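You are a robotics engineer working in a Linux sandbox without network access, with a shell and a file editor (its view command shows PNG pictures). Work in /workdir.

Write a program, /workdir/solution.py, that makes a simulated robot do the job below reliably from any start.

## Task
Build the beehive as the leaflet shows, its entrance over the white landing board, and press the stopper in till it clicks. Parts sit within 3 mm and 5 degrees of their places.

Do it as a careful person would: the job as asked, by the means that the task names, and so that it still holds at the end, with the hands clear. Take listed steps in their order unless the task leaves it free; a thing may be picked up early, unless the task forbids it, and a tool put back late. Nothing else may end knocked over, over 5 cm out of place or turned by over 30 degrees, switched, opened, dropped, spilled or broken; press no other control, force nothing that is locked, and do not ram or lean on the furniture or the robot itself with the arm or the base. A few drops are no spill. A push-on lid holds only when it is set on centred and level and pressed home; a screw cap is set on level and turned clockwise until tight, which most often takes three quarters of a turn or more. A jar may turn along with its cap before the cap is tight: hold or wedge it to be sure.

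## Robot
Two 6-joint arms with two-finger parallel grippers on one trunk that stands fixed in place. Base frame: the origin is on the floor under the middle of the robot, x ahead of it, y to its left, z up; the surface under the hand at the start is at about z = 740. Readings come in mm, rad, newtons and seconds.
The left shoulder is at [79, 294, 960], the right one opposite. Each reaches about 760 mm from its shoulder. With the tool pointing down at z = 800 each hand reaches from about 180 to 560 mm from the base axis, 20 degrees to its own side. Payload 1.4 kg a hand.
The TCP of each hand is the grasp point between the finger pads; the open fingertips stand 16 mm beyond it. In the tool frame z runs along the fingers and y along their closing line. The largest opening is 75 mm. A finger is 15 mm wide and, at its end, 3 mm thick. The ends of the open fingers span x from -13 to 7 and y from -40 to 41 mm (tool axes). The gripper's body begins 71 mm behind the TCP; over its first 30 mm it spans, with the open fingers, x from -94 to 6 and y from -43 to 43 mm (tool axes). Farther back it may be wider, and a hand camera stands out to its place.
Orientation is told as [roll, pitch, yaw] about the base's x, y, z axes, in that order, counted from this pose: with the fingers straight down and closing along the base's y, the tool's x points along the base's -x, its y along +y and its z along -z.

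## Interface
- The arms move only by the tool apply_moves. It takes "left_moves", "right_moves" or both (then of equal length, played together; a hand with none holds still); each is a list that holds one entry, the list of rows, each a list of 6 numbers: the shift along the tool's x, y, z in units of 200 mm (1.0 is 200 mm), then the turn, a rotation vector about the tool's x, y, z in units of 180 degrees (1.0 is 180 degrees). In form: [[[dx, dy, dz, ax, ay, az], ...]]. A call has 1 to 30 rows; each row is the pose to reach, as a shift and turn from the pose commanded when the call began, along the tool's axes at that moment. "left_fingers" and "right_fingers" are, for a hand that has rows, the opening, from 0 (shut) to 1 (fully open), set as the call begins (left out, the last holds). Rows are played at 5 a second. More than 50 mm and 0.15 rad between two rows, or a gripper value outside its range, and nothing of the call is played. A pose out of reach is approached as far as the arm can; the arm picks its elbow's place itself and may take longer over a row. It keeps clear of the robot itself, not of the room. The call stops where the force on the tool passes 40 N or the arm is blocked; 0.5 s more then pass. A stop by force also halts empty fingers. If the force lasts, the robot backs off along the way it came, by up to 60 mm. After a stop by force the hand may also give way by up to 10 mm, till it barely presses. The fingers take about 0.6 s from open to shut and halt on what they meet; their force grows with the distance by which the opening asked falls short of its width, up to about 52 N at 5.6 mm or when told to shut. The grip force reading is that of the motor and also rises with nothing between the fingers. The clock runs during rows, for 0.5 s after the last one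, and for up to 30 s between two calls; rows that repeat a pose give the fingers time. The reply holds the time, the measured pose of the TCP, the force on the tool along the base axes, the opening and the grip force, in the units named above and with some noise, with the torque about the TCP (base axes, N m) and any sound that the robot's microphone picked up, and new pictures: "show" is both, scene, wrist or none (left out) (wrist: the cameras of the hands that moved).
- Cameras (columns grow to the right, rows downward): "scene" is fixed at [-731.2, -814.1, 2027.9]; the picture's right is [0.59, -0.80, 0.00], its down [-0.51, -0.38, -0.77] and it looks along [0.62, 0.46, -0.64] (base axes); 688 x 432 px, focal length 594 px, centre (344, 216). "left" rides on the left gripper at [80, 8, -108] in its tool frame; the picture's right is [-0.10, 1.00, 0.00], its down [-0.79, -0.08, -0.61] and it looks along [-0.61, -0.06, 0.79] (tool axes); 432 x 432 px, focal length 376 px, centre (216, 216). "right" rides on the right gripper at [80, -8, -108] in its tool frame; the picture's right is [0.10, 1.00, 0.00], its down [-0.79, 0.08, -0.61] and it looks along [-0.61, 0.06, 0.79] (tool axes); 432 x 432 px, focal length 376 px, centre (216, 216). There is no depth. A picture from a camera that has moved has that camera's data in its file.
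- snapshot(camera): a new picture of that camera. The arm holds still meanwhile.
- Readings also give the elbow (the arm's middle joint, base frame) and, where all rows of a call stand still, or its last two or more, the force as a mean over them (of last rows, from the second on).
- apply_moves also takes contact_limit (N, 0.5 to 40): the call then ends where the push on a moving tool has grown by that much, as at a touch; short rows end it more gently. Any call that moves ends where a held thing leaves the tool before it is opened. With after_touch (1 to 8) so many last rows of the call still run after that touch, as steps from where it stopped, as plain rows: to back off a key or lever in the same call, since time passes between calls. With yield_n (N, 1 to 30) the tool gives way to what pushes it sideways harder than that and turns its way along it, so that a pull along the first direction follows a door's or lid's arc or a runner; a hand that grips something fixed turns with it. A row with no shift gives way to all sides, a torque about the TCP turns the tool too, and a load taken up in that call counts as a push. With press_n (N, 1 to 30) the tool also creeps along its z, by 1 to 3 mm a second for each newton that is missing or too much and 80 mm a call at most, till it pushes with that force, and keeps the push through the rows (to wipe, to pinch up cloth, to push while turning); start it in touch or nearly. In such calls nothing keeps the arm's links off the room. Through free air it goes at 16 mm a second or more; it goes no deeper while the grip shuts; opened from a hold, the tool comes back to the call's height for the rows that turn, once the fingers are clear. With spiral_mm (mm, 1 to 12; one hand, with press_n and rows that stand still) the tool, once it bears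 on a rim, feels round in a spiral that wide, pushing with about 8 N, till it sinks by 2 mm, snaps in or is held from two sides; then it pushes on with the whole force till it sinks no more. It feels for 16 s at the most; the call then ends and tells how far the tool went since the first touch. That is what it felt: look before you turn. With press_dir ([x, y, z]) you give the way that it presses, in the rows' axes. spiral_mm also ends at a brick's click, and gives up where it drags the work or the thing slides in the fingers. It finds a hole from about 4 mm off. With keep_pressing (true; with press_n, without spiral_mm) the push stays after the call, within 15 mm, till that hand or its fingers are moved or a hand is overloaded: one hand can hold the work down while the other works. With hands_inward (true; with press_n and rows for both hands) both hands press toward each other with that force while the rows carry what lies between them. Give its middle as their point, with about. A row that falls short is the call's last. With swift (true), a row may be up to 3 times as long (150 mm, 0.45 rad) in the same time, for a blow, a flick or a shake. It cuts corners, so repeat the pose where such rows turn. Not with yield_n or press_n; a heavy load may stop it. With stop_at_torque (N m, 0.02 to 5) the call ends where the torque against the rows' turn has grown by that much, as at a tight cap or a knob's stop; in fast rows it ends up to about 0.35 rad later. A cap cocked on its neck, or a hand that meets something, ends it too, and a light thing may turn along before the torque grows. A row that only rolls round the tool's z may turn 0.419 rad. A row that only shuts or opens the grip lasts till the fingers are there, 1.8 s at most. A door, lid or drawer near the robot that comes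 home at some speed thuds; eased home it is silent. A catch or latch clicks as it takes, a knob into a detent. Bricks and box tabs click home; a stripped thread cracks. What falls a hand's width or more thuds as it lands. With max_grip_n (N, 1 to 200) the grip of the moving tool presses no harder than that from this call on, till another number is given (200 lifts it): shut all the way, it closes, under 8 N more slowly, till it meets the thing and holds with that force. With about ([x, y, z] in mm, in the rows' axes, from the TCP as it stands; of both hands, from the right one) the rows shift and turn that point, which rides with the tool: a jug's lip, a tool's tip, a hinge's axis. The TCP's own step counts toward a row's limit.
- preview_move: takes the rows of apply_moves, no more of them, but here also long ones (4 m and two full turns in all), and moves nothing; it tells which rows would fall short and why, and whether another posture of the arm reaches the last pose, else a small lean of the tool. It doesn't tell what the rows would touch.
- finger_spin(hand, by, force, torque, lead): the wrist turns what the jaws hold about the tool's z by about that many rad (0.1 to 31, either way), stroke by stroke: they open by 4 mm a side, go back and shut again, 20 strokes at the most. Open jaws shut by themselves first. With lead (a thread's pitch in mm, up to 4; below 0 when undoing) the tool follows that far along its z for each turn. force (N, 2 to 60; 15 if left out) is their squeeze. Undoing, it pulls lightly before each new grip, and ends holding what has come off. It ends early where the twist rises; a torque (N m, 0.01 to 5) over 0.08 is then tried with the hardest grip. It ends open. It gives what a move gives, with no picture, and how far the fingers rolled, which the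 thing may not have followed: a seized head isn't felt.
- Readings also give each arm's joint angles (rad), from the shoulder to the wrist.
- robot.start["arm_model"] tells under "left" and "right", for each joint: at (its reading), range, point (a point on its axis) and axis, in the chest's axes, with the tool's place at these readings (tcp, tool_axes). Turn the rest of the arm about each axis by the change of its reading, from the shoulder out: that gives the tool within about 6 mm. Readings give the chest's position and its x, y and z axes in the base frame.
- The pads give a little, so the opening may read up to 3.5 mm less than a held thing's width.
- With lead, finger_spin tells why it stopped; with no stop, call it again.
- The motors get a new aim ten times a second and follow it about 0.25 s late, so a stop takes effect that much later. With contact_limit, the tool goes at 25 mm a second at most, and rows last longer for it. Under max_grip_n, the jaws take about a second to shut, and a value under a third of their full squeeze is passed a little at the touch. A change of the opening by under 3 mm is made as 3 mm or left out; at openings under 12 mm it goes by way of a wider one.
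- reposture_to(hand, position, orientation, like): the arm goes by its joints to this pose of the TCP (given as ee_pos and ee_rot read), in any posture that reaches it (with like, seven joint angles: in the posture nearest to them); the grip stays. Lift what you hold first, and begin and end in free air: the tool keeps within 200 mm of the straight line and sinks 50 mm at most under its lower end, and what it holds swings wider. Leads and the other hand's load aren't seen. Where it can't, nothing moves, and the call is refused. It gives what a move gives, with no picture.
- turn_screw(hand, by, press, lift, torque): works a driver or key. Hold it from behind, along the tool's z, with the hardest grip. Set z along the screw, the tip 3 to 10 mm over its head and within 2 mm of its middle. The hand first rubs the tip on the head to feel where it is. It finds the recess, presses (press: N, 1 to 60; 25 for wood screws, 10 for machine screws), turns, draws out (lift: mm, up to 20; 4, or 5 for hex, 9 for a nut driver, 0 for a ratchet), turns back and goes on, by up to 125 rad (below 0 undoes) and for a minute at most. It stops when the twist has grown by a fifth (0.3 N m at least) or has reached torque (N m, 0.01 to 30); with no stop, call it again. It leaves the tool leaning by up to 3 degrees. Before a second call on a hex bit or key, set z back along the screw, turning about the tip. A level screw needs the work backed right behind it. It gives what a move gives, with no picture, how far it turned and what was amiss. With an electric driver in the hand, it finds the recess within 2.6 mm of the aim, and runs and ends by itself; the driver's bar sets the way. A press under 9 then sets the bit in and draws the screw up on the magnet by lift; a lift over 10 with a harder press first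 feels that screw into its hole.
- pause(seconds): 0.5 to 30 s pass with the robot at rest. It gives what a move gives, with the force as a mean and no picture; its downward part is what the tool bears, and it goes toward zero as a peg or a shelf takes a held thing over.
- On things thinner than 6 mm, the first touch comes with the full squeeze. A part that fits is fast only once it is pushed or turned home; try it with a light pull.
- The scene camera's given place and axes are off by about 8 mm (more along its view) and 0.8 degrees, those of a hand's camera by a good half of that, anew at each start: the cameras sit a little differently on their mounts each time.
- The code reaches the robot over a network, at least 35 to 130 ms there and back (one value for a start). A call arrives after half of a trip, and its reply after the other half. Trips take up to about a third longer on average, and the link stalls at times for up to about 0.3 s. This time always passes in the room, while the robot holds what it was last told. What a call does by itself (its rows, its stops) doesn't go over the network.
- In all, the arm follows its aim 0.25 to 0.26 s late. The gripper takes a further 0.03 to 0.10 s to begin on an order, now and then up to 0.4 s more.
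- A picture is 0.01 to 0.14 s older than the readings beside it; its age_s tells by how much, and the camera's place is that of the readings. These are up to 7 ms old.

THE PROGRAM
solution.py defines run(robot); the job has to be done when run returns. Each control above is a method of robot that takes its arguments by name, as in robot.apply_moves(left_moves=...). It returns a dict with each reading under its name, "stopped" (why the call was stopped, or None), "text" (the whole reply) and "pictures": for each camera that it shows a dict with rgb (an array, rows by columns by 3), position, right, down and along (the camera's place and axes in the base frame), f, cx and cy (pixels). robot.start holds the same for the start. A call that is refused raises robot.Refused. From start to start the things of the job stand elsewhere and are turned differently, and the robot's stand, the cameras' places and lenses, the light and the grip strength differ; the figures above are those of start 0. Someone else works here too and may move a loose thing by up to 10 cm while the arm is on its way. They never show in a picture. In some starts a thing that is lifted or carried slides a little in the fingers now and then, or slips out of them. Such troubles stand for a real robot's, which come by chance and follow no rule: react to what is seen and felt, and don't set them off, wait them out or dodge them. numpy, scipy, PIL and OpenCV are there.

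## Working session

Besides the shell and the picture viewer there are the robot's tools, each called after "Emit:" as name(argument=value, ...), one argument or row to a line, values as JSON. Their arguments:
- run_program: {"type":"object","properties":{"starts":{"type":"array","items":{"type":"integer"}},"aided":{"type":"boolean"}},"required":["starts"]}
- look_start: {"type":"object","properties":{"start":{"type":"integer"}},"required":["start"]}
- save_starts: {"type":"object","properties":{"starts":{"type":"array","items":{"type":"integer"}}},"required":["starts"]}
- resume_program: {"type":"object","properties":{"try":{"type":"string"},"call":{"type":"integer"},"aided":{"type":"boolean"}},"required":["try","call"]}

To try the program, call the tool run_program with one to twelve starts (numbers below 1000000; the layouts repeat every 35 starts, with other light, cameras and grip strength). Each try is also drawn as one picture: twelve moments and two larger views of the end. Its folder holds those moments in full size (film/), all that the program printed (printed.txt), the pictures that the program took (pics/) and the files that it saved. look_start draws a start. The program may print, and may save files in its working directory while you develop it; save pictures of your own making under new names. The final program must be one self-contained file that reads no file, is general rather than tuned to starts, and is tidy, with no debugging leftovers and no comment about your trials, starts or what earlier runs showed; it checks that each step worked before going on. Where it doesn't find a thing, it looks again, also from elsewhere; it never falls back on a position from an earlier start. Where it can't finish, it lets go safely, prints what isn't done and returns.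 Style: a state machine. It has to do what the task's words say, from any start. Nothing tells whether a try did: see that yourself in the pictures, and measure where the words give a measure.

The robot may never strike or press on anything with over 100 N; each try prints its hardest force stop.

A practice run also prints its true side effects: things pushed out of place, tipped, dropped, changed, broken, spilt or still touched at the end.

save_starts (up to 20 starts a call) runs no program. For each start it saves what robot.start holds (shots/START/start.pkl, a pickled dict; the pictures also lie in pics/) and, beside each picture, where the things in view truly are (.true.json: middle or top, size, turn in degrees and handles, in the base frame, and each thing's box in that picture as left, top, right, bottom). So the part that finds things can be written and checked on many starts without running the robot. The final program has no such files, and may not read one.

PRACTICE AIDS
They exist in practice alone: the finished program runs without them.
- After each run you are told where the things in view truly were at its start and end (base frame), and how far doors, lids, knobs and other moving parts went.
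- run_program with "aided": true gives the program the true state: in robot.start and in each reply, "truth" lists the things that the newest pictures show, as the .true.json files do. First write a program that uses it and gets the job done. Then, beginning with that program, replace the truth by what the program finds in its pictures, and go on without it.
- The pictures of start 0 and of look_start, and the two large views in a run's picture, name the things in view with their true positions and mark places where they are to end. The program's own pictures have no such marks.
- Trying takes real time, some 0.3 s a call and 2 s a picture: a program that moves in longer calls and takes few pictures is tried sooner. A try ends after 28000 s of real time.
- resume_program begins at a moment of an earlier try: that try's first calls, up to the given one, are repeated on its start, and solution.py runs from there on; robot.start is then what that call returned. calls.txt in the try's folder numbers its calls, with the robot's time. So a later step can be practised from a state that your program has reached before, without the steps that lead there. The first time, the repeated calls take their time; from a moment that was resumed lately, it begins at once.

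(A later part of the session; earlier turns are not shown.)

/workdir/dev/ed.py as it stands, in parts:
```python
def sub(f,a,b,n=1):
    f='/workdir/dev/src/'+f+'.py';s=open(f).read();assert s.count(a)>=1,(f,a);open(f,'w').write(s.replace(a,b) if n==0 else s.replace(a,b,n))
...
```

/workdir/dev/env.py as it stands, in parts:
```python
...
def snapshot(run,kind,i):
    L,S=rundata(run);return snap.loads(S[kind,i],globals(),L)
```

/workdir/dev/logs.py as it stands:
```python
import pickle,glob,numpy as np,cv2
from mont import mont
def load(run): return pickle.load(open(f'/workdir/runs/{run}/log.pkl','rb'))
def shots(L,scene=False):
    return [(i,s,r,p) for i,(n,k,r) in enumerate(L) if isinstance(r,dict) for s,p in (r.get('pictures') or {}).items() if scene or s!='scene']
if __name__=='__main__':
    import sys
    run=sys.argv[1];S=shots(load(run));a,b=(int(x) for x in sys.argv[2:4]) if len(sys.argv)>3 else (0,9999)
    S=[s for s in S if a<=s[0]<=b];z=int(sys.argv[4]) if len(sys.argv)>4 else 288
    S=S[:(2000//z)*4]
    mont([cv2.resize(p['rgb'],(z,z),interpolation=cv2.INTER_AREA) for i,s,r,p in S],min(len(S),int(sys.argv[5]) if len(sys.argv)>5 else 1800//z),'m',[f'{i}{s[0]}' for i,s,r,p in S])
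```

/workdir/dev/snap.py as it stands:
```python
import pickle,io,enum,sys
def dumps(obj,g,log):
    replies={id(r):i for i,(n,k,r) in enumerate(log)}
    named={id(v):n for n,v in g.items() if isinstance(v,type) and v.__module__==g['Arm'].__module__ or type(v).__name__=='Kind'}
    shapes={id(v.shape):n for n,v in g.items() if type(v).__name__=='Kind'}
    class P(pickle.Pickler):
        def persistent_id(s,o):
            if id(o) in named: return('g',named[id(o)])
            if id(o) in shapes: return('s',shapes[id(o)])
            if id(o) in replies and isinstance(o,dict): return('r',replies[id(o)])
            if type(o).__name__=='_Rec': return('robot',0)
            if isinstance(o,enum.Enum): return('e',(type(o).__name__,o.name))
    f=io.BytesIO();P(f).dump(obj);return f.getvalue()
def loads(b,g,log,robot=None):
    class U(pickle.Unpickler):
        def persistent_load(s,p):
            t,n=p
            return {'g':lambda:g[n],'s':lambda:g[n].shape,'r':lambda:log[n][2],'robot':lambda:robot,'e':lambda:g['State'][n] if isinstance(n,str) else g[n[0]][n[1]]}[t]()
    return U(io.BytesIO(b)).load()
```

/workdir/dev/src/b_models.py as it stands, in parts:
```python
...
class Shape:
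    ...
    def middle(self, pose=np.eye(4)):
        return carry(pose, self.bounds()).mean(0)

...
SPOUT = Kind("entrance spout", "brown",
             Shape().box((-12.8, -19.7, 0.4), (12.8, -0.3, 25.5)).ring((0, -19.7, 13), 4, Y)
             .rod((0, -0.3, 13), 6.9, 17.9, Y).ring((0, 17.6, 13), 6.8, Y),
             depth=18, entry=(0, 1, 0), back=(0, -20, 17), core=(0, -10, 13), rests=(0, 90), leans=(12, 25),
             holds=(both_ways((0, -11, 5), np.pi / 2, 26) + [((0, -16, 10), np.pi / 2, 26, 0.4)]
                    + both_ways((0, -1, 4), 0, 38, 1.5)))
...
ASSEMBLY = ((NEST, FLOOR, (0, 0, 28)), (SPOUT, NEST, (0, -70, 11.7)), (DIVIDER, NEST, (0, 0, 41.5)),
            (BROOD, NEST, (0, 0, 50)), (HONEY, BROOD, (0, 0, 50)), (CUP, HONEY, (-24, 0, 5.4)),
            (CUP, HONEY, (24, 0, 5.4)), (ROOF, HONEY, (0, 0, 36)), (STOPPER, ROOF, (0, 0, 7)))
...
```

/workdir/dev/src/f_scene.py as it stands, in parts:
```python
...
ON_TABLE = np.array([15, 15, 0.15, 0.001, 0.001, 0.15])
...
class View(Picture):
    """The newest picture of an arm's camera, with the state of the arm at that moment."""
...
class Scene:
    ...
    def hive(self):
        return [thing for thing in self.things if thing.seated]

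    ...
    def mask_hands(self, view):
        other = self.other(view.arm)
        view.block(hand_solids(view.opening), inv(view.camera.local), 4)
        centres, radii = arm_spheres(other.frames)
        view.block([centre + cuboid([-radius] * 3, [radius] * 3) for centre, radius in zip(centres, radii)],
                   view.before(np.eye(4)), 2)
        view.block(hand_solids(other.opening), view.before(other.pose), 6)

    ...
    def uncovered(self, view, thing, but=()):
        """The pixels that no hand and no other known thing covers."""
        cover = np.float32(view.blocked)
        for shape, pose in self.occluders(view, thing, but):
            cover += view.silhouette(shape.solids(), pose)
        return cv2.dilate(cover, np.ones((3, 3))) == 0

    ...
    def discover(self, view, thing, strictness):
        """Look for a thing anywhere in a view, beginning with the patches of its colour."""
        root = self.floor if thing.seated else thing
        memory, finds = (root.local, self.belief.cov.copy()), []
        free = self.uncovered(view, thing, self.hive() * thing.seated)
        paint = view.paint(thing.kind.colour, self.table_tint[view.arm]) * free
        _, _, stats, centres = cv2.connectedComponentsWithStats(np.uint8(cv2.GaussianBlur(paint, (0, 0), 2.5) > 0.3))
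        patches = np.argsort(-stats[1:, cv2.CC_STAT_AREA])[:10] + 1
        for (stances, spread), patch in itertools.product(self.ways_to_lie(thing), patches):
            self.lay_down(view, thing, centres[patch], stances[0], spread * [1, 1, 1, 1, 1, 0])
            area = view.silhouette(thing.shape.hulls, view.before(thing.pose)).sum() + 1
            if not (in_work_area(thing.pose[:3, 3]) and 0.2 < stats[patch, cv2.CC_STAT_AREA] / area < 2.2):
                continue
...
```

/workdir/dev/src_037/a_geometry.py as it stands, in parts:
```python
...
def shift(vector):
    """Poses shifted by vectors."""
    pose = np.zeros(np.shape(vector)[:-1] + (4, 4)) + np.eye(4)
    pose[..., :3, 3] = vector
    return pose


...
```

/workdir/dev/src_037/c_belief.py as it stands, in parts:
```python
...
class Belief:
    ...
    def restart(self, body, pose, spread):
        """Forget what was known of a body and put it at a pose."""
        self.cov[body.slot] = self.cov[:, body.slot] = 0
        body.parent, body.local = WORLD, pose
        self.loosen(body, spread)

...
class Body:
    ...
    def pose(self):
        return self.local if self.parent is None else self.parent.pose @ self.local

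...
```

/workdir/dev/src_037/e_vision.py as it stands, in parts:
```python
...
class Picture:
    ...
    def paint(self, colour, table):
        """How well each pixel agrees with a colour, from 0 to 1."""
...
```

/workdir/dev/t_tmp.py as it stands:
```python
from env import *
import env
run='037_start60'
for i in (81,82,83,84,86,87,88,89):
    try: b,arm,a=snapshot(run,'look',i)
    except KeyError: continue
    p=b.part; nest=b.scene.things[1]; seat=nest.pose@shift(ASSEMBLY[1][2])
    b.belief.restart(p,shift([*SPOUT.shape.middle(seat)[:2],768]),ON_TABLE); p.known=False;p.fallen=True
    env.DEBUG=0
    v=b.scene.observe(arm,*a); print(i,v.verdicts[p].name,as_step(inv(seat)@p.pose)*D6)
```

```bash
cd /workdir; cat dev/src/g_planner.py; cat dev/src/d_arm.py
```

```text
# ---------------------------------------------------------------- planning

TILTS = rad(np.array([-24, -16, -8, 0, 7, 14, 18, 22, 28, 35, 42, 48, 54]))
HOVER = 55.0
OPEN_GAP, RELEASE_GAP = 18.0, 9.0
TRAVEL_ROOM = 28.0
LEG_COST = 3.0
PULLS = (100, 70, 40)
# How high the hive stands by the time that its last parts are due.
LATE_HEIGHTS = {CUP: 168, ROOF: 168, STOPPER: 200}
# Paths to try: how far each rises, how far it draws in on the way, and how it swerves in polar terms.
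DETOURS = (list(itertools.product((-400, 0, 25, 50, 80, 120, 160, 210, 260), (0, 70, 140, -70), [np.zeros(6)]))
           + list(itertools.product((50, 160), [0], np.kron([[1], [-1]], np.diag([0.15, 50, 50, 0.4, 0.4, 0.7])))))
LOOKOUTS = np.array(sorted([(reach * np.cos(angle), reach * np.sin(angle), rise) for reach in (50, 100, 150, 200, 250)
                            for angle in rad(np.arange(0, 360, 30)) for rise in (15, -45, -100)], key=norm))
STAGING_SPOTS = np.array([(x, y, TABLE) for x in range(230, 610, 25) for y in range(-400, 620, 25)], float)


@dataclass
class Grips:
    """Ways to hold a part: the tool's poses in its frame, its widths there, and what speaks against each."""
    poses: np.ndarray
    widths: np.ndarray
    penalties: np.ndarray


def grips_at(holds):
    """The grips at some holds, with the fingers in every tilt."""
    grips = []
    for (place, bearing, width, penalty), tilt in itertools.product(holds, TILTS):
        ahead = PAD[Z] * np.sin(tilt) - PAD[X] * np.cos(tilt)
        drop = 16 * np.cos(tilt) + max(7 * np.sin(tilt), -5 * np.sin(tilt))
        grips.append((shift(place) @ turn(Z, bearing) @ tool_pose([-ahead, 0, drop], 0, tilt), width,
                      penalty + (tilt / rad(28)) ** 2))
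    return Grips(*map(np.array, zip(*grips)))


def grips_round(kind):
    """The grips from all round the middle of a part that has toppled."""
    poses = [shift(kind.core) @ tool_pose(np.zeros(3), np.pi / 2, tilt) @ shift([0, 0, -11])
             for tilt in rad(np.arange(0, 360, 6))]
    return Grips(np.array(poses), np.full(len(poses), kind.holds[0][2]), np.zeros(len(poses)))


def upward(tool):
    """The way in which open fingers come free of what they stand round."""
    return unit(np.cross(np.cross(tool[..., :3, Y], AXES[Z]), tool[..., :3, Y]))


@dataclass
class Leg:
    """One carry of a part: to its seat, or else to a free place on the table."""
    arm: Arm
    grip: np.ndarray        # the tool's pose in the part's frame
    width: float            # the part's width between the fingers
    base: Thing             # the part that takes it, or WORLD
    place: np.ndarray       # its pose in that frame
    choice: tuple           # the numbers of the arm and of the grip

    def goal(self):
        return self.place if self.base is WORLD else self.base.pose @ self.place

    def way(self, kind):
        """The direction in which a part enters its place."""
        return -AXES[Z] if self.base is WORLD else self.goal()[:3, :3] @ kind.entry


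class Planner:
    """Chooses arms, grips, viewpoints and paths that keep clear of everything known."""

    def __init__(self, scene):
        self.scene = scene

    def obstacles(self, but=None):
        return [(TRUNK, np.eye(4))] + [(thing.shape, thing.pose) for thing in self.scene.things
                                       if thing is not but and thing.pose[Z, 3] > 0]

    def clearance(self, arm, joints, opening, obstacles, load=None):
        """The free room round an arm, its hand and its load in each of many postures."""
        frames = chain(arm.parent.pose, joints)
        hand = hand_points(min(opening, FULL_OPENING))
        # The robot keeps clear of itself by its own readings.
        as_read = carry(chain(arm.root, arm.to_motors(joints))[-1], hand[:, :3])
        own = TRUNK.distance(as_read.reshape(-1, 3)).reshape(as_read.shape[:2]).min(1) - 9
        if load is not None:
            hand = np.vstack([hand, np.pad(carry(load.local, load.shape.points[::2]), ((0, 0), (0, 1)))])
        centres, radii = arm_spheres(frames)
        points = np.concatenate([centres[:, 3:], carry(frames[-1], hand[:, :3])], 1)
        radii = np.r_[radii[3:], hand[:, 3]]
        room = np.minimum(points[..., Z] - TABLE, 100 + radii)
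        for shape, pose in obstacles:
            corners = carry(pose, cuboid(*shape.bounds()))
            near = np.all((points > corners.min(0) - 80) & (points < corners.max(0) + 80), axis=-1)
            if near.any():
                room[near] = np.minimum(room[near], shape.distance(carry(inv(pose), points[near])))
        return np.minimum((room - radii).min(1), own)

    def strain(self, arm, tools, opening, obstacles):
        """The cost of tool poses for an arm. The first axis runs along each one's way out."""
        joints = arm.solve(tools)
        margin = arm.margin(joints).min(0)
        fits = margin > 0.06
        room = np.full(margin.shape, -np.inf)
        if fits.any():
            room[fits] = self.clearance(arm, joints[:, fits].reshape(-1, 6), opening,
                                        obstacles).reshape(len(tools), -1).min(0)
        eyes = (tools[0] @ arm.camera.local)[:, :3, 3]
        blind = TRUNK.distance(0.65 * eyes + 0.35 * tools[0, :, :3, 3]) < 12
        cost = (2 * np.maximum(1 - margin / 0.3, 0) ** 2 + 0.05 * joints[0, :, 5] ** 2 + 0.3 * joints[0, :, 4] ** 2
                + 1.5 * blind + np.where(room > 0, np.maximum(1 - room / 2, 0) / 2, 6 - room))
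        return np.where(room > -2.5, cost, np.inf)

    def site(self, thing, pose, spins, grips, gap, way_in=None, foreseen=()):
        """For each arm and grip, the cost of having a part at a pose, and the best of its spins there."""
        tools = pose @ spins[:, None] @ grips.poses
        ways = [height * upward(tools) for height in (0, HOVER / 2, HOVER)]
        ways += [] if way_in is None else [ways[0] + way_in, ways[0] + way_in + (0, 0, 30)]
        ways, slant = shift(np.array(ways)) @ tools, abs(tools[..., Z, Y])
        usable = (tools[..., Z, Z] < -0.55) & (slant < slant.min() + 0.3)
        obstacles = self.obstacles(thing) + [(thing.shape, pose), *foreseen]
        costs = np.full((2,) + usable.shape, np.inf)
        for (hand, arm), width in itertools.product(enumerate(self.scene.arms), set(grips.widths)):
            these = usable & (grips.widths == width)
            if these.any():
                costs[hand][these] = self.strain(arm, ways[:, these], width + gap, obstacles)
        costs += grips.penalties / 2 + 10 * slant ** 2
        return costs.min(1), spins[costs.argmin(1)]

    def staging_poses(self, thing, stances, count):
        """Poses on the table, well apart from one another, where a part could be put down."""
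        room = np.min([shape.distance(carry(inv(pose), STAGING_SPOTS + (0, 0, 12)))
                       for shape, pose in self.obstacles(thing)], axis=0) - thing.shape.radius()
        room -= 30 * (norm(STAGING_SPOTS - self.scene.floor.pose[:3, 3], axis=1) < 150 + thing.shape.radius())
        merit = np.where(room > 18, np.minimum(room, 60) - abs(STAGING_SPOTS[:, Y]) / 4, -np.inf)
        merit[np.argmin(norm(STAGING_SPOTS - thing.pose[:3, 3], axis=1) - 3 * np.minimum(room, 20))] += 200
        merit[room.argmax()] = max(merit[room.argmax()], -200)
        spots = []
        while len(spots) < count and np.isfinite(merit.max()):
            spots.append(STAGING_SPOTS[merit.argmax()])
            merit[norm(STAGING_SPOTS - spots[-1], axis=1) < 60] = -np.inf
        yaws = np.arange(0, 2 * np.pi / max(thing.kind.turns, 1), rad(30))
        return [shift(spot) @ turn(Z, yaw) @ thing.kind.stance(stance) for spot in spots for stance in stances
                for yaw in (yaws if thing.kind.turns or stance else yaws[:1])]

    def first_leg(self, thing, base, seat, tried):
        """The first carry on the cheapest way of a part to its seat, or None if there is no way."""
        kind, goal, toppled = thing.kind, base.pose @ seat, thing.toppled()
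        grips, spins = grips_round(kind) if toppled else grips_at(kind.holds), thing.spins()
        way_in = -(kind.depth + 8) * goal[:3, :3] @ kind.entry
        sites = [self.site(thing, thing.pose, spins, grips, OPEN_GAP),
                 self.site(thing, goal, spins, grips, RELEASE_GAP, way_in)]
        for hand, grip in tried:
            apart = np.arange(len(grips.poses)) - grip
            sites[0][0][hand] += 0.5 + 1.2 * np.exp(-(apart / 3) ** 2)
            sites[0][0][hand, (apart == 0) & (tried.count((hand, grip)) > 3)] = np.inf
        if np.isinf(sites[0][0]).all():
            return None
        places, rest = [thing.pose, seat], [np.inf, np.inf if toppled else 0.0]
        if (sites[0][0] + sites[1][0]).min() + rest[1] > LEG_COST + 0.5:
            for place in self.staging_poses(thing, kind.rests + kind.leans if toppled else (0,), 4 if toppled else 11):
                turned = lean(place) > 0.01 and not kind.turns
                sites.append(self.site(thing, place, spins[::12] if turned else spins, grips, OPEN_GAP))
                places.append(place)
                rest.append(LEG_COST + 10 * lean(place) if toppled and lean(place) < 0.5 else np.inf)
        sites[1][0][:] *= 1.5
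        costs, rest = np.array([cost for cost, _ in sites]), np.array(rest)
        legs = np.array([(cost + costs).min((1, 2)) for cost in costs]) + LEG_COST
        for _ in range(2):
            rest = np.minimum(rest, (legs + rest).min(1))
        stop = 1 + int((legs[0] + rest)[1:].argmin())
        DEBUG and print('  plan cost %.1f' % (legs[0, stop] + rest[stop]), end=' ')
        if not np.isfinite(legs[0, stop] + rest[stop]):
            return None
        return self.leg(grips, sites[0], sites[stop], base if stop == 1 else WORLD, places[stop])

    def leg(self, grips, start, end, base, place):
        """The carry from one site to another with the arm and grip that suit both best."""
        hand, grip = np.unravel_index((start[0] + end[0]).argmin(), start[0].shape)
        here, there = start[1][hand, grip], end[1][hand, grip]
        return Leg(self.scene.arms[hand], here @ grips.poses[grip], grips.widths[grip], base,
                   place @ there @ inv(here), (hand, grip))

    def clearing(self, thing):
        """A carry that takes a part from where the grown hive would shut it in, or None if there is no need."""
        grips, spins = grips_at(thing.kind.holds), thing.spins()
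        hive = [(Shape().box((-72, -72, 0), (72, 72, LATE_HEIGHTS[thing.kind])), self.scene.floor.pose)]
        now, later = (self.site(thing, thing.pose, spins, grips, OPEN_GAP, foreseen=more) for more in ((), hive))
        if later[0].min() <= now[0].min() + LEG_COST:
            return None
        choices = [(self.site(thing, place, spins, grips, OPEN_GAP, foreseen=hive), place)
                   for place in self.staging_poses(thing, (0,), 11)]
        site, place = min(choices, key=lambda choice: (now[0] + choice[0][0]).min() + choice[0][0].min())
        return self.leg(grips, now, site, WORLD, place) if np.isfinite(now[0] + site[0]).any() else None

    def allows(self, leg):
        """Whether the held part can reach the leg's goal as it now lies in the fingers."""
        arm, part = leg.arm, leg.arm.load
        backs = np.outer([0, -part.kind.depth - 4], leg.way(part.kind))
        joints = arm.solve(shift(backs) @ leg.goal() @ inv(part.local))
        room = self.clearance(arm, joints, arm.opening, self.obstacles(part))
        DEBUG and print('  allows margin %.2f room %.1f' % (arm.margin(joints).min(), room.min()))
        return arm.margin(joints).min() > 0.025 and room.min() > -5

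    @staticmethod
    def rise_to_see(arm, tool):
        """How far a loaded hand has to rise from a pose for its camera to see the load past the trunk."""
        for rise in range(0, 40, 4):
            pose = lift(rise) @ tool
            points = carry(pose @ arm.load.local, arm.load.shape.points)
            if TRUNK.hides((pose @ arm.camera.local)[:3, 3], points, -2).mean() < 0.15:
                break
        return rise

    def parking(self, leg, tried):
        """A leg that puts the held part down wherever it can as it now lies in the fingers."""
        part, hand = leg.arm.load, self.scene.arms.index(leg.arm)
        grips = Grips(inv(part.local)[None], np.array([leg.width]), np.zeros(1))
        choices = []
        for place in self.staging_poses(part, part.kind.rests, 12):
            costs, spins = self.site(part, place, part.spins(), grips, OPEN_GAP)
            cost = (min(costs[hand, 0], 50) + norm(place[:2, 3] - part.pose[:2, 3]) / 300 + 3 * lean(place)
                    + sum(norm(place[:3, 3] - other) < 30 for other in tried))
            choices.append((cost, place @ spins[hand, 0]))
        return Leg(leg.arm, grips.poses[0], leg.width, WORLD, min(choices, key=lambda choice: choice[0])[1], leg.choice)

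    def pusher(self, spot, way, force):
        """An arm and the pose in which its shut fingertips touch a spot, fit to push it one way."""
        tools = np.array([tool_pose(spot, bearing, tilt) @ shift(-SHUT_TIP)
                          for tilt in TILTS for bearing in rad(np.arange(0, 360, 15))])
        reach = ((carry(tools, cuboid((-5, -2, 16), (7, 2, 16))) - spot) @ way).max(1)
        tools = shift(-reach[:, None] * way) @ tools
        ways = shift(np.array([-4 * way, -15 * way, -15 * way + (0, 0, 30)]))
        choices = []
        for arm in self.scene.arms:
            for tool, cost in zip(tools, self.strain(arm, ways[:, None] @ tools, 0, self.obstacles())):
                give = arm.give(arm.solve(tool), force * way)
                choices.append((cost + 6 * norm(give) + 3 * lean(tool @ DOWN) ** 2, arm, tool))
        cost, arm, tool = min(choices, key=lambda choice: choice[0])
        return (arm, tool) if np.isfinite(cost) else (None, None)

    def puller(self, thing):
        """An arm and the first and last pose of a pull, with its shut fingertips behind a part's first wall."""
        points, obstacles = carry(thing.pose, thing.shape.points), self.obstacles(thing)
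        middle = np.r_[points[:, :2].mean(0), carry(thing.pose, np.vstack(thing.shape.hulls))[:, Z].max() - 2]
        arm = min(self.scene.arms, key=lambda arm: norm(arm.root[:3, 3] - middle))
        bearing = np.arctan2(*(middle - arm.root[:3, 3])[1::-1])
        outward = turn(Z, bearing)[:3, X]
        ray = middle + np.outer(np.arange(-110, 110), outward)
        inside = thing.shape.distance(carry(inv(thing.pose), ray)) < 0
        walls, choices = ray[:-1][inside[:-1] & ~inside[1:]], [(np.inf, None)]
        tilts, rolls = (grid.ravel() for grid in np.meshgrid(rad(np.arange(0, 76, 2)), rad([0, -45, 45, -85, 85])))
        # The steeper the fingers stand, the deeper they can reach down behind the wall.
        dips = np.outer(np.cos(tilts) ** 4, 7 * outward - 9 * AXES[Z])
        for wall, beyond, length, aside in itertools.product(walls[:1], (4, 0, -4, -8, -12), PULLS, rad([0, -25, 25])):
            pull = -length * turn(Z, bearing + aside)[:3, X]
            swept = np.vstack([points + pull / 2, points + 1.15 * pull])
            if min(shape.distance(carry(inv(pose), swept)).min() for shape, pose in obstacles) > 10:
                ways = np.array([tool_pose(wall + beyond * outward + dips + share * (pull - (0, 0, 3)), bearing,
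                                           tilts * (1 - share * length / 250)) @ turn(Z, rolls) @ shift(-SHUT_TIP)
                                 for share in (0, 0.5, 1)])
                costs = self.strain(arm, np.vstack([ways, lift(30) @ ways]), 0, obstacles) + 4 * ways[0, :, Z, Z]
                choices.append((costs.min() + abs(aside) - length / 15 - beyond / 3, ways[::2, costs.argmin()]))
        cost, tools = min(choices, key=lambda choice: choice[0])
        DEBUG and tools is not None and print('  puller cost %.1f tilt %.0f' % (cost, np.degrees(lean(tools[0] @ DOWN))), arm.solve(tools[0]) * 57.3, (tools @ shift(SHUT_TIP))[:, :3, 3] - middle)
        return (arm, tools) if np.isfinite(cost) else (None, None)

    def path(self, arm, goal, opening):
        """Joint angles from where an arm stands to a goal (up, across and down), and whether that way is free."""
        ends = to_polar(np.array([arm.joints, goal]))
        obstacles, best = self.obstacles(arm.load), (-np.inf, None, False)
        for rise, pull, swerve in DETOURS:
            if best[2] and swerve.any():
                break
            high = ends.copy()
            high[:, 2] = np.maximum(ends[:, 2], min(ends[:, 2].max() + rise, 330))
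            reach = np.sqrt(np.maximum(512 ** 2 - high[:, 2] ** 2, 0))
            high[:, 1] = np.where(high[:, 2] > ends[:, 2], np.minimum(ends[:, 1], reach), ends[:, 1])
            corners = np.array([ends[0], high[0], high.mean(0) - (0, pull, 0, 0, 0, 0), high[1], ends[1]])
            corners[1:-1] += swerve
            lengths = norm(np.diff(corners, axis=0) * (450, 1, 1, 250, 250, 120), axis=1) + 1e-6
            along = np.linspace(0, lengths.sum(), int(lengths.sum() / 14) + 3)
            polar = np.array([np.interp(along, np.r_[0, np.cumsum(lengths)], column) for column in corners.T]).T
            joints = arm.within_limits(from_polar(polar))
            room = self.clearance(arm, joints, opening, obstacles, arm.load)
            needed = np.minimum(np.minimum(room[0] + np.maximum(0.4 * along - 10, -1),
                                           room[-1] + np.maximum(0.4 * along[::-1] - 10, -1)), TRAVEL_ROOM)
            merit = np.minimum(room - needed, 0).min() - 0.002 * lengths.sum()
            if merit > best[0]:
                best = (merit, joints, np.all(room > np.minimum(needed, 0) - 2))
                DEBUG and setattr(self, 'room', room.min())
            if np.all(room >= needed):
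                break
        DEBUG and best[0] < -5 and self.room < 10 and print('  tight path %.1f room %.1f' % (best[0], self.room), best[2])
        return best[1:]

    def viewpoint(self, target, distance, merit=None, tried=()):
        """An arm and its joint angles that bring a place into the free upper part of its picture."""
        choices = []
        for arm in self.scene.arms:
            ahead = carry(arm.camera.local, distance * unit(np.array([[0, -0.2, 1]])))[0]
            tools = np.array([tool_pose(target, bearing, tilt) @ shift(-ahead) for tilt in rad([-20, -5, 10, 25, 40])
                              for bearing in rad(np.arange(0, 360, 15))])
            joints = arm.solve(tools)
            tools, joints = tools[arm.margin(joints) > 0.08], joints[arm.margin(joints) > 0.08]
            rooms = self.clearance(arm, joints, FULL_OPENING, self.obstacles()) if len(joints) else []
            for tool, posture, room in zip(tools, joints, rooms):
                eye = (tool @ arm.camera.local)[:3, 3]
                hidden = sum(shape.hides(carry(inv(pose), eye[None])[0], carry(inv(pose), target[None]), -5)[0]
                             for shape, pose in self.obstacles() if shape.distance(carry(inv(pose), target[None])) > 8)
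                cost = (0.3 * norm(posture - arm.joints) + lean(tool @ DOWN) + max(25 - room, 0) / 5 + 3 * hidden
                        + sum(2 * np.exp(-norm(eye - other) / 60) for other in tried) - (merit(eye) if merit else 0))
                if room > 8:
                    choices.append((cost, arm, posture))
        return min(choices, key=lambda choice: choice[0])[1:] if choices else (None, None)

    def lookout(self, view, tool):
        """The pose nearest to a given one from which a loaded hand's camera sees enough of the hive."""
        arm, load = view.arm, view.arm.load
        tools = shift(LOOKOUTS) @ tool
        joints = arm.solve(tools)
        free = (arm.margin(joints) > 0.08) & (self.clearance(arm, joints, arm.opening, self.obstacles(load), load) > 14)
        for pose in [tool, *tools[free]]:
            back = inv(pose @ arm.camera.local)
            placed = [(thing.shape, back @ thing.pose) for thing in self.scene.large if thing.seated]
            others = [(load.shape, back @ pose @ load.local), (TRUNK, back)]
            for k, (shape, seen) in enumerate(placed):
                points = view.outline(shape, seen, others + placed[:k] + placed[k + 1:])[0]
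                if len(points) > 30 and (len(points) / len(view.outline(shape, seen)[0])
                                         > 0.04 + least_share(carry(seen, points)[:, Z].mean(), True)):
                    return pose
        return tool
# ---------------------------------------------------------------- arms

FULL_OPENING = 75.0
STAND_SAG, STAND_SPREAD = -0.008, [20, 4, 6, 0.006, 0.006, 0]
OFFSET_SPREAD = [0.008, 0.006, 0.008, 0.05, 0.028, 0.035]
FLEX, FLEX_SPREAD = [0, 0.0005, 0.0035, 0.018, 0.04, 0], [0, 0.0008, 0.0015, 0.005, 0.03, 0]
PLAY_SPREAD = [0.0015, 0.0012, 0.001, 0.001, 0.001, 0.002]
DRIFT_SPREAD = [0.0012, 0.001, 0.0015, 0.0025, 0.0025, 0.0025]
STIFFNESS = np.array([80, 80, 80, 10, 10, 10]) * 1e3
FRICTION = np.array([0.005, 0.004, 0.011, 0.010, 0.009, 0.008])
FRICTION_PER_LOAD = np.array([0, 0.001, 0, 0, 0, 0])
SLACK = np.array([0, -0.003, -0.003, -0.001, 0, 0])
SWAY = np.array([1, 1, -1, 1, 1, -1])
ROW_SHIFT, ROW_TURN, MOST_ROWS = 44.0, 0.135, 28


def camera_pose(shot):
    pose = shift(shot["position"])
    pose[:3, :3] = Rotation.from_matrix(np.c_[shot["right"], shot["down"], shot["along"]]).as_matrix()
    return pose


class Arm:
    """One arm: where it truly is, and how to move its soft, sticking joints exactly."""

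    def __init__(self, robot, side, belief):
        self.robot, self.side, self.belief = robot, side, belief
        self.hand = 1 if side == "left" else -1
        self.root = shift([60, 300 * self.hand, 960])
        self.parent = Body(belief, None, self.root @ turn(Y, STAND_SAG), STAND_SPREAD)
        self.errors = np.outer([0, 1, 0, 0], FLEX)
        self.slot = belief.enrol(self, OFFSET_SPREAD + FLEX_SPREAD + PLAY_SPREAD + DRIFT_SPREAD)
        self.motors = None
        self.sense = np.zeros(6)
        self.slack = SLACK.copy()
        self.load = None
        self.clicked = False
        self.read(robot.start)
        self.aim = self.motors.copy()
        self.command = chain(self.root, self.aim)[-1]
        mount = inv(self.command) @ camera_pose(robot.start["pictures"][side])
        self.camera = Body(belief, self, mount, [4, 4, 4.5, 0.007, 0.007, 0.007])
        belief.absorb(WORLD, self, self.command, np.diag([1 / 9, 1 / 36, 1 / 9, 0, 0, 0]), np.zeros(6))

    def read(self, reply):
        """Take the joint angles from a reply, sharpened by its reading of the tool's pose."""
        angle, flip = reply[self.side + "_joint angles"], -self.hand
        motors = np.array([flip * angle[0], angle[1], angle[3] - np.pi / 2, angle[4] - np.pi / 2,
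                           -flip * (angle[5] - np.pi / 2), -flip * angle[6]])
        tool = shift(reply[self.side + "_ee_pos"])
        tool[:3, :3] = Rotation.from_euler("xyz", reply[self.side + "_ee_rot"]).as_matrix() @ DOWN[:3, :3]
        frames = chain(self.root, motors)
        weight = np.array([0.006] * 3 + [1.0] * 3)
        slope = weight[:, None] * adjoint(inv(frames[-1])) @ joint_twists(frames)
        motors += np.linalg.solve(slope.T @ slope + np.eye(6), slope.T @ (weight * as_step(inv(frames[-1]) @ tool)))
        self.reply, self.opening = reply, max(reply[self.side + "_grip_width"], 0.0)
        self.clicked |= any(sound in str(reply.get("heard")) for sound in ("click", "snap"))
        self.arrive(motors)

    def arrive(self, motors):
        if self.motors is not None:
            kept = np.exp(-0.03 - norm(motors - self.motors) / 0.8)
            self.errors[3] *= kept
            self.belief.fade(slice(self.slot.stop - 6, self.slot.stop), kept, DRIFT_SPREAD)
        self.motors = motors
        self.causes = np.array([np.ones(6), self.torques(motors), self.sense, np.ones(6)])
        self.nudge(np.zeros(24))

    def nudge(self, step):
        self.errors += step.reshape(4, 6)
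        self.joints = self.motors + (self.errors * self.causes).sum(0)
        self.frames = chain(self.parent.pose, self.joints)
        self.pose = self.frames[-1]

    def twists(self):
        return (joint_twists(self.frames)[:, None] * self.causes).reshape(6, 24)

    def to_motors(self, joints):
        """The readings at which the joints truly have these angles."""
        offset, flex, play, drift = self.errors
        return joints - offset - flex * self.torques(joints) - play * self.sense - drift

    def solve(self, tool):
        return solve_joints(self.parent.pose, tool)

    def margin(self, joints):
        return np.minimum(joint_margin(joints), joint_margin(joints - self.errors[0]))

    def within_limits(self, joints):
        return np.clip(joints, JOINT_LOW + 0.025 + self.errors[0], JOINT_HIGH - 0.025 + self.errors[0])

    def payload(self):
        if self.load is None:
            return ()
        return ((6, self.load.kind.mass, self.load.shape.middle(self.load.local)),)

    def torques(self, joints):
        return gravity_torques(joints, LINK_MASSES + self.payload())

    def friction(self, motors):
        return FRICTION + FRICTION_PER_LOAD * np.abs(self.torques(motors))

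    def lead(self, motors):
        """How far the aims have to lie off for the soft joints to rest at these angles."""
        return self.slack - 1e3 * gravity_torques(motors, self.payload()) / STIFFNESS

    def effort(self, aims):
        """The steps between aims, as shares of the longest row."""
        poses = chain(self.root, aims)[-1]
        steps = as_step(inv(poses[:-1]) @ poses[1:])
        return np.maximum(norm(steps[:, :3], axis=1) / ROW_SHIFT, norm(steps[:, 3:], axis=1) / ROW_TURN)

    def play(self, aims, opening=None, show=False, **options):
        """Send joint aims, one row each. Tells whether they were played to the end."""
        corners = np.vstack([self.aim, aims])
        pieces = np.ceil(self.effort(corners) - 0.07).clip(1).astype(int)
        poses = chain(self.root, np.vstack([np.linspace(a, b, count + 1)[1:]
                                            for a, b, count in zip(corners, corners[1:], pieces)]))[-1]
        if opening is not None:
            options[self.side + "_fingers"] = float(np.clip(opening / FULL_OPENING, 0, 1))
        while len(poses):
            rows = as_step(inv(self.command) @ poses[:MOST_ROWS]) / np.repeat([200, np.pi], 3)
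            count = int(np.argmax(np.r_[norm(rows[:, 3:], axis=1) > 0.8, True]))
            options[self.side + "_moves"] = [rows[:count].tolist()]
            try:
                self.read(self.robot.apply_moves(show="wrist" if show and count == len(poses) else "none", **options))
            except self.robot.Refused:
                self.aim = solve_joints(self.root, self.command)
                return False
            self.command, poses = poses[count - 1], poses[count:]
            if self.reply["stopped"] or "out of reach" in self.reply["text"]:
                self.resume()
                return False
        self.aim = aims[-1]
        return True

    def resume(self):
        """After a call that was cut short, the command lies about where the arm stands."""
        self.aim, self.sense, self.slack = self.motors.copy(), np.zeros(6), SLACK.copy()
        self.command = chain(self.root, self.aim)[-1]

    def follow(self, path, pace=1.0, **options):
        """Move along a close-spaced path of true joint angles, leading each joint by its friction."""
        motors = self.to_motors(np.asarray(path))
        senses = []
        for step in np.diff(motors, axis=0, prepend=[self.motors]):
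            self.sense = np.clip(self.sense + step / 0.003, -1, 1)
            senses.append(self.sense)
        aims = np.vstack([self.aim, motors + self.lead(motors) + self.friction(motors) * senses])
        clock = np.r_[0, np.cumsum(self.effort(aims) / pace + 1e-6)]
        speed = np.minimum(np.arange(1, int(clock[-1]) + 3) / 2, 1)
        speed = np.minimum(speed, speed[::-1])
        times = np.cumsum(speed) / speed.sum() * clock[-1]
        return self.play(np.array([np.interp(times, clock, aim) for aim in aims.T]).T, **options)

    def give(self, joints, force):
        """How far the aims have to lie off for the fingertips to push with a force."""
        frames = chain(self.root, joints)
        twists = joint_twists(frames)
        return force @ (twists[:3] + np.cross(twists[3:].T, (frames[-1] @ shift(PAD))[:3, 3]).T) / STIFFNESS

    def sway(self, path, strengths, pushes=np.zeros(3), **options):
        """Follow a short path, pushing with given forces, each joint rocked so that none sticks."""
        motors = self.to_motors(np.asarray(path))
        motors = motors + self.give(self.joints, pushes)
        rocking = np.outer(np.asarray(strengths) * (-1) ** np.arange(len(strengths)), SWAY) * self.friction(motors)
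        self.sense = np.zeros(6)
        return self.play(motors + self.lead(motors) + rocking, **options)

    def settle(self, joints, **options):
        """Come to rest exactly at true joint angles close by."""
        done = self.sway([joints] * 9, [2.0, 2.0, 1.7, 1.5, 1.3, 1.1, 0.9, 0.6, 0], **options)
        if done:
            miss = np.clip(self.to_motors(joints) - self.motors, -0.025, 0.025)
            self.slack += 0.8 * miss - 0.55 * np.clip(miss, -0.6 * FRICTION, 0.6 * FRICTION)
        return done

    def rest(self):
        """Aim where the arm stands, so that a stop of the other arm leaves its command as it is."""
        self.play([self.motors])

    def set_fingers(self, opening, **options):
        return self.play([self.aim] * 5, opening=opening, **options)
```

```bash
cd /workdir/dev; sed -i 's/env.DEBUG=0/env.DEBUG=2/; s/for i in (81,82,83,84,86,87,88,89)/for i in (81,82,83)/' t_tmp.py; python3 t_tmp.py 2>&1 | grep -E "spout|^8" | head -60; grep -n "" ../runs/037_start60/out.txt | sed -n 14,50p | cut -c1-170
```

```text
81 GONE [ -0.01  -1.03 -11.71   0.05  -0.01  89.89]
82 GONE [ -0.01  -1.03 -11.77   0.05  -0.03  89.85]
83 GONE [  0.01  -1.03 -11.8    0.01  -0.05  89.81]
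14:LOST #27 t=62 
15:CHOOSE #29 t=65 
16:EXAMINE #29 t=65 
17:CHOOSE #30 t=97 
18:  plan cost 3.2 left tilt 0 hold 0 to seat
19:APPROACH #30 t=97 yellow nest box
20:  seen SEEN [-0.1  0.1  0.   0.   0.  -0. ]
21:  seen SEEN [-0.1  0.   0.   0.   0.   0. ]
22:GRASP #36 t=109 
23:  off grip SEEN [ 0.8 -0.2  0.9  0.   0.   0. ]
24:  in hand SEEN 19.7 [-0.3  0.  -0.4 -0.3 -0.2  0.1]
25:CARRY #38 t=113 
26:  carried True [-50.   86.6  15. ] SEEN ['S'] [ 0.   0.   0.  -0.  -0.   0.1]
27:  allows margin 0.40 room 21.9
28:ALIGN #40 t=118 
29:  align  S H [-0.1 -0.9 11.9 -0.   0.4 -0.2] +- [0.6 0.4 0.7] | true [ 1. -1. 10.] yaw 0 tilt 1
30:  allows margin 0.41 room 21.6
31:INSERT #42 t=121 
32:  mouth [ 0.7 -0.7  2.3 -0.3 -0.1 -0.2] | true [1. 0. 1.] yaw 0 tilt 1
33:  home [ 0.2  0.8  1.4  0.1 -0.1 -0.1] | true [1. 0. 0.] yaw 0 tilt 0
34:RELEASE #44 t=127 
35:CHECK #47 t=133 
36:  check ['S'] [-0.7  0.4  2.6  0.2  0.3 -0.2] | true [1. 0. 0.] yaw 0 tilt 0
37:133 s: the yellow nest box is in its place.
38:CHOOSE #47 t=133 
39:  plan cost 20.6 right tilt 42 hold 4 to [ 330.9 -125.5]
40:APPROACH #47 t=133 entrance spout
41:  seen SEEN [10.7  1.4 -0.  -0.  -0.   1. ]
42:  seen SEEN [ 4.8 -0.7  0.  -0.  -0.  -0.5]
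43:GRASP #56 t=159 
44:  off grip SEEN [ 3.3 -2.4  3.2  0.1  0.3 -0. ]
45:  in hand SEEN 38.5 [ 0.1  0.1  0.  -0.5  0.1  0. ]
46:CARRY #58 t=163 
47:ALIGN #59 t=168 
48:  align  S None [-5.3  1.8  4.6  0.1 -0.2  0.4] +- [2.2 1.9 0.4] 
49:INSERT #61 t=172 
50:RELEASE #62 t=174 
```

```bash
cd /workdir/dev; sed -n 50,90p ../runs/037_start60/out.txt | cut -c1-170; cat > t_tmp2.py <<'E'
from env import *
import env
run='037_start60'
ims=[]
for i in (81,82,83,84):
    try: b,arm,a=snapshot(run,'look',i)
    except KeyError: continue
    p=b.part; nest=b.scene.things[1]; seat=nest.pose@shift(ASSEMBLY[1][2])
    b.belief.restart(p,shift([*SPOUT.shape.middle(seat)[:2],768]),ON_TABLE); p.known=False;p.fallen=True
    v=View(arm); b.scene.mask_hands(v)
    free=b.scene.uncovered(v,p); paint=v.paint('brown',b.scene.table_tint[arm])
    im=np.clip(v.rgb,0,255).astype(np.uint8)
    ims.append(np.vstack([im,np.dstack([paint*255,free*120,paint*free*255]).astype(np.uint8)]))
cv2.imwrite('/workdir/pics/m.png',np.hstack(ims)[...,::-1])
E
python3 t_tmp2.py
```

```text
RELEASE #62 t=174 
CHOOSE #65 t=179 
  plan cost 5.0 right tilt 22 hold 2 to seat
APPROACH #65 t=179 entrance spout
  seen SEEN [ 0.2  0.1  0.1 -0.   0.  -0. ]
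  seen SEEN [ 0.3  0.1  0.1 -0.   0.  -0.1]
GRASP #71 t=193 
  off grip SEEN [-0.9  1.3 -0.5 -0.1 -0.1  0. ]
  in hand SEEN 25.2 [-0.5  0.2  0.1 -0.   0.   0.1]
CARRY #73 t=196 
  carried True [0. 0. 0.] SEEN ['S', 'S'] [ 0.1 -0.3 -0.   0.  -0.   0.1]
  allows margin 0.88 room -2.9
ALIGN #74 t=200 
  align  S S [ -0.5 -23.   -0.5  -0.2  -0.4   0.2] +- [0.2 0.6 0.4] | true [  0.  -22.   -0.7] yaw 0 tilt 1
  allows margin 0.89 room -3.5
INSERT #76 t=204 
  mouth [ 0.7 -8.8 -0.1  0.9  0.1 -0.5] | true [ 0.  -8.  -0.7] yaw 0 tilt 2
  home [-0.3 -0.9 -0.2 -0.6 -0.2  0.3] | true [ 0.   1.  -0.7] yaw 0 tilt 1
RELEASE #78 t=210 
CHECK #81 t=215 
  check ['G', 'G', 'G', 'G'] [-0.4 -0.8 -0.2 -0.6 -0.3  0.1] | true [ 0.9 -8.  -2.7] yaw 3 tilt 16
LOST #84 t=223 
CHOOSE #86 t=226 
FIND #86 t=226 
CHOOSE #107 t=267 
FIND #107 t=267 
CHOOSE #126 t=304 
FIND #126 t=304 
CHOOSE #145 t=342 
FIND #145 t=342 
CHOOSE #164 t=378 
FIND #164 t=378 
CHOOSE #187 t=424 
FIND #187 t=424 
Not done: the entrance spout is not in its place.
Not done: the brood divider is not in its place.
Not done: the green brood box is not in its place.
Not done: the blue honey box is not in its place.
Not done: the feeder cup is not in its place.
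Not done: the feeder cup is not in its place.
Not done: the red hive roof is not in its place.
```

View /workdir/pics/m.png

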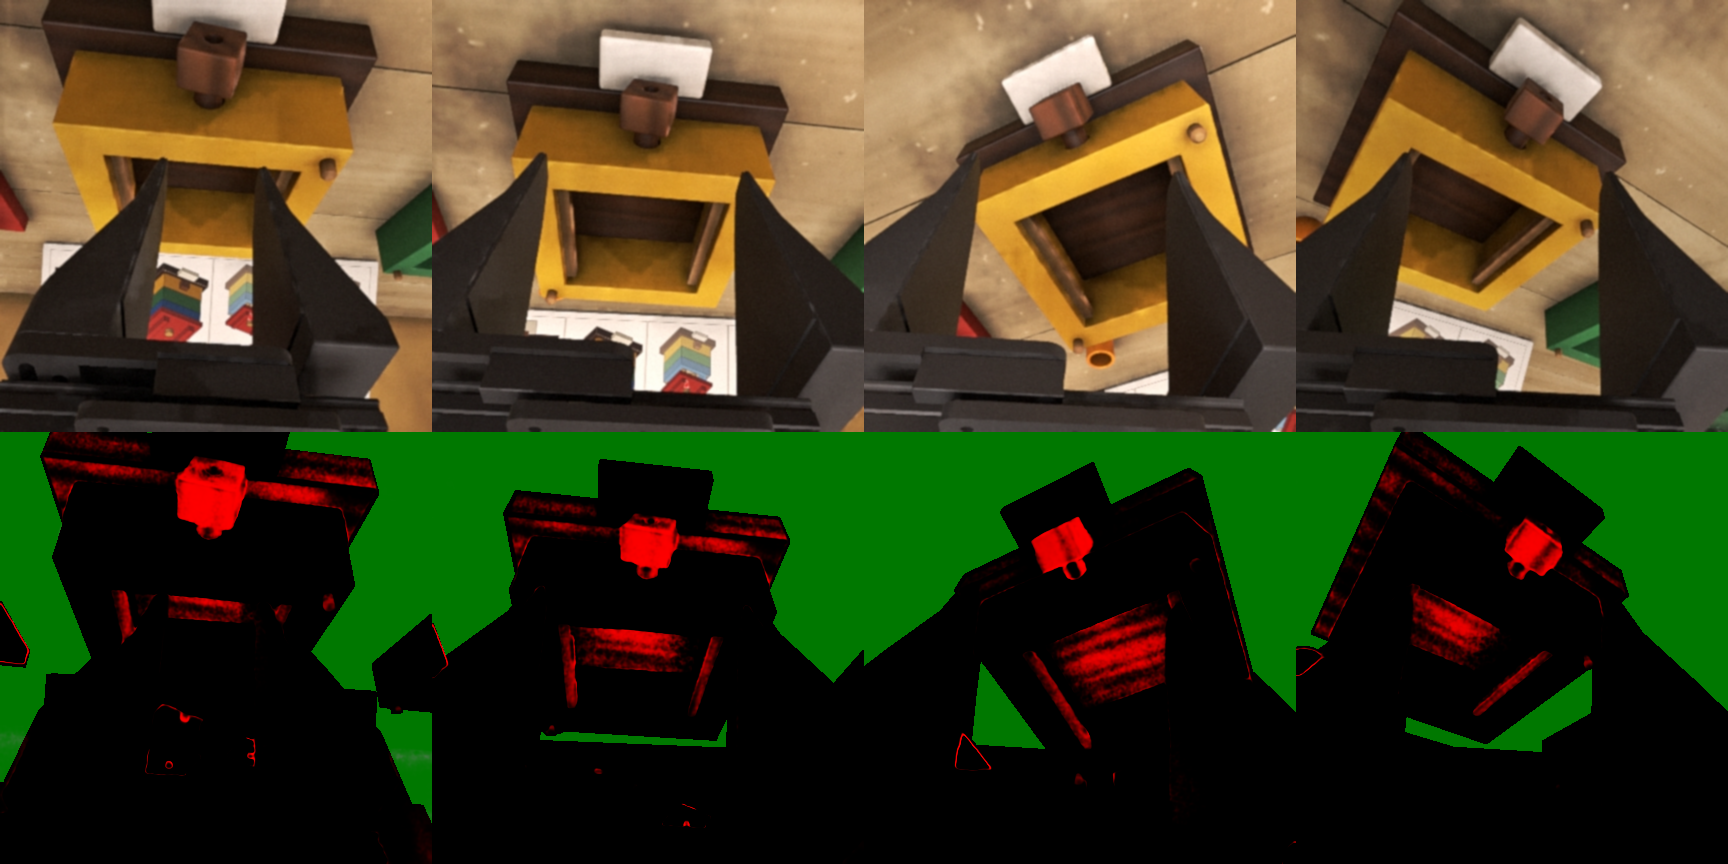

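```bash
cd /workdir/dev; python3 - <<'E'
from ed import *
sub('f_scene.py',"self.hive() * thing.seated)","self.hive() * (thing.seated or thing.fallen))")
E
cat ed.py; sed -i 's/for i in (81,82,83)/for i in (81,82,83,84,86,87,88,89)/' t_tmp.py; time python3 t_tmp.py 2>&1 | grep -E "spout|^8" | head -120
```

```text
def sub(f,a,b,n=1):
    f='/workdir/dev/src/'+f+'.py';s=open(f).read();assert s.count(a)>=1,(f,a);open(f,'w').write(s.replace(a,b) if n==0 else s.replace(a,b,n))
def between(f,a,b,new):
    f='/workdir/dev/src/'+f+'.py';s=open(f).read();i=s.index(a);j=s.index(b,i) if b else len(s);open(f,'w').write(s[:i]+new+s[j:])
81 GONE [ -0.01  -1.03 -11.71   0.05  -0.01  89.89]
82 GONE [ -0.01  -1.03 -11.77   0.05  -0.03  89.85]
83 GONE [  0.01  -1.03 -11.8    0.01  -0.05  89.81]
84 GONE [  0.    -1.04 -11.79   0.01  -0.02  89.82]
86 GONE [  0.02  -1.04 -11.8   -0.03  -0.05  89.74]
89 GONE [  0.02  -1.06 -11.79  -0.05  -0.02  89.78]Traceback (most recent call last):
  File "<stdin>", line 2, in <module>
  File "/workdir/dev/ed.py", line 2, in sub
    f='/workdir/dev/src/'+f+'.py';s=open(f).read();assert s.count(a)>=1,(f,a);open(f,'w').write(s.replace(a,b) if n==0 else s.replace(a,b,n))
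                                    ~~~~^^^
FileNotFoundError: [Errno 2] No such file or directory: '/workdir/dev/src/f_scene.py.py'

real	0m1.024s
user	0m1.687s
sys	0m0.088s
```

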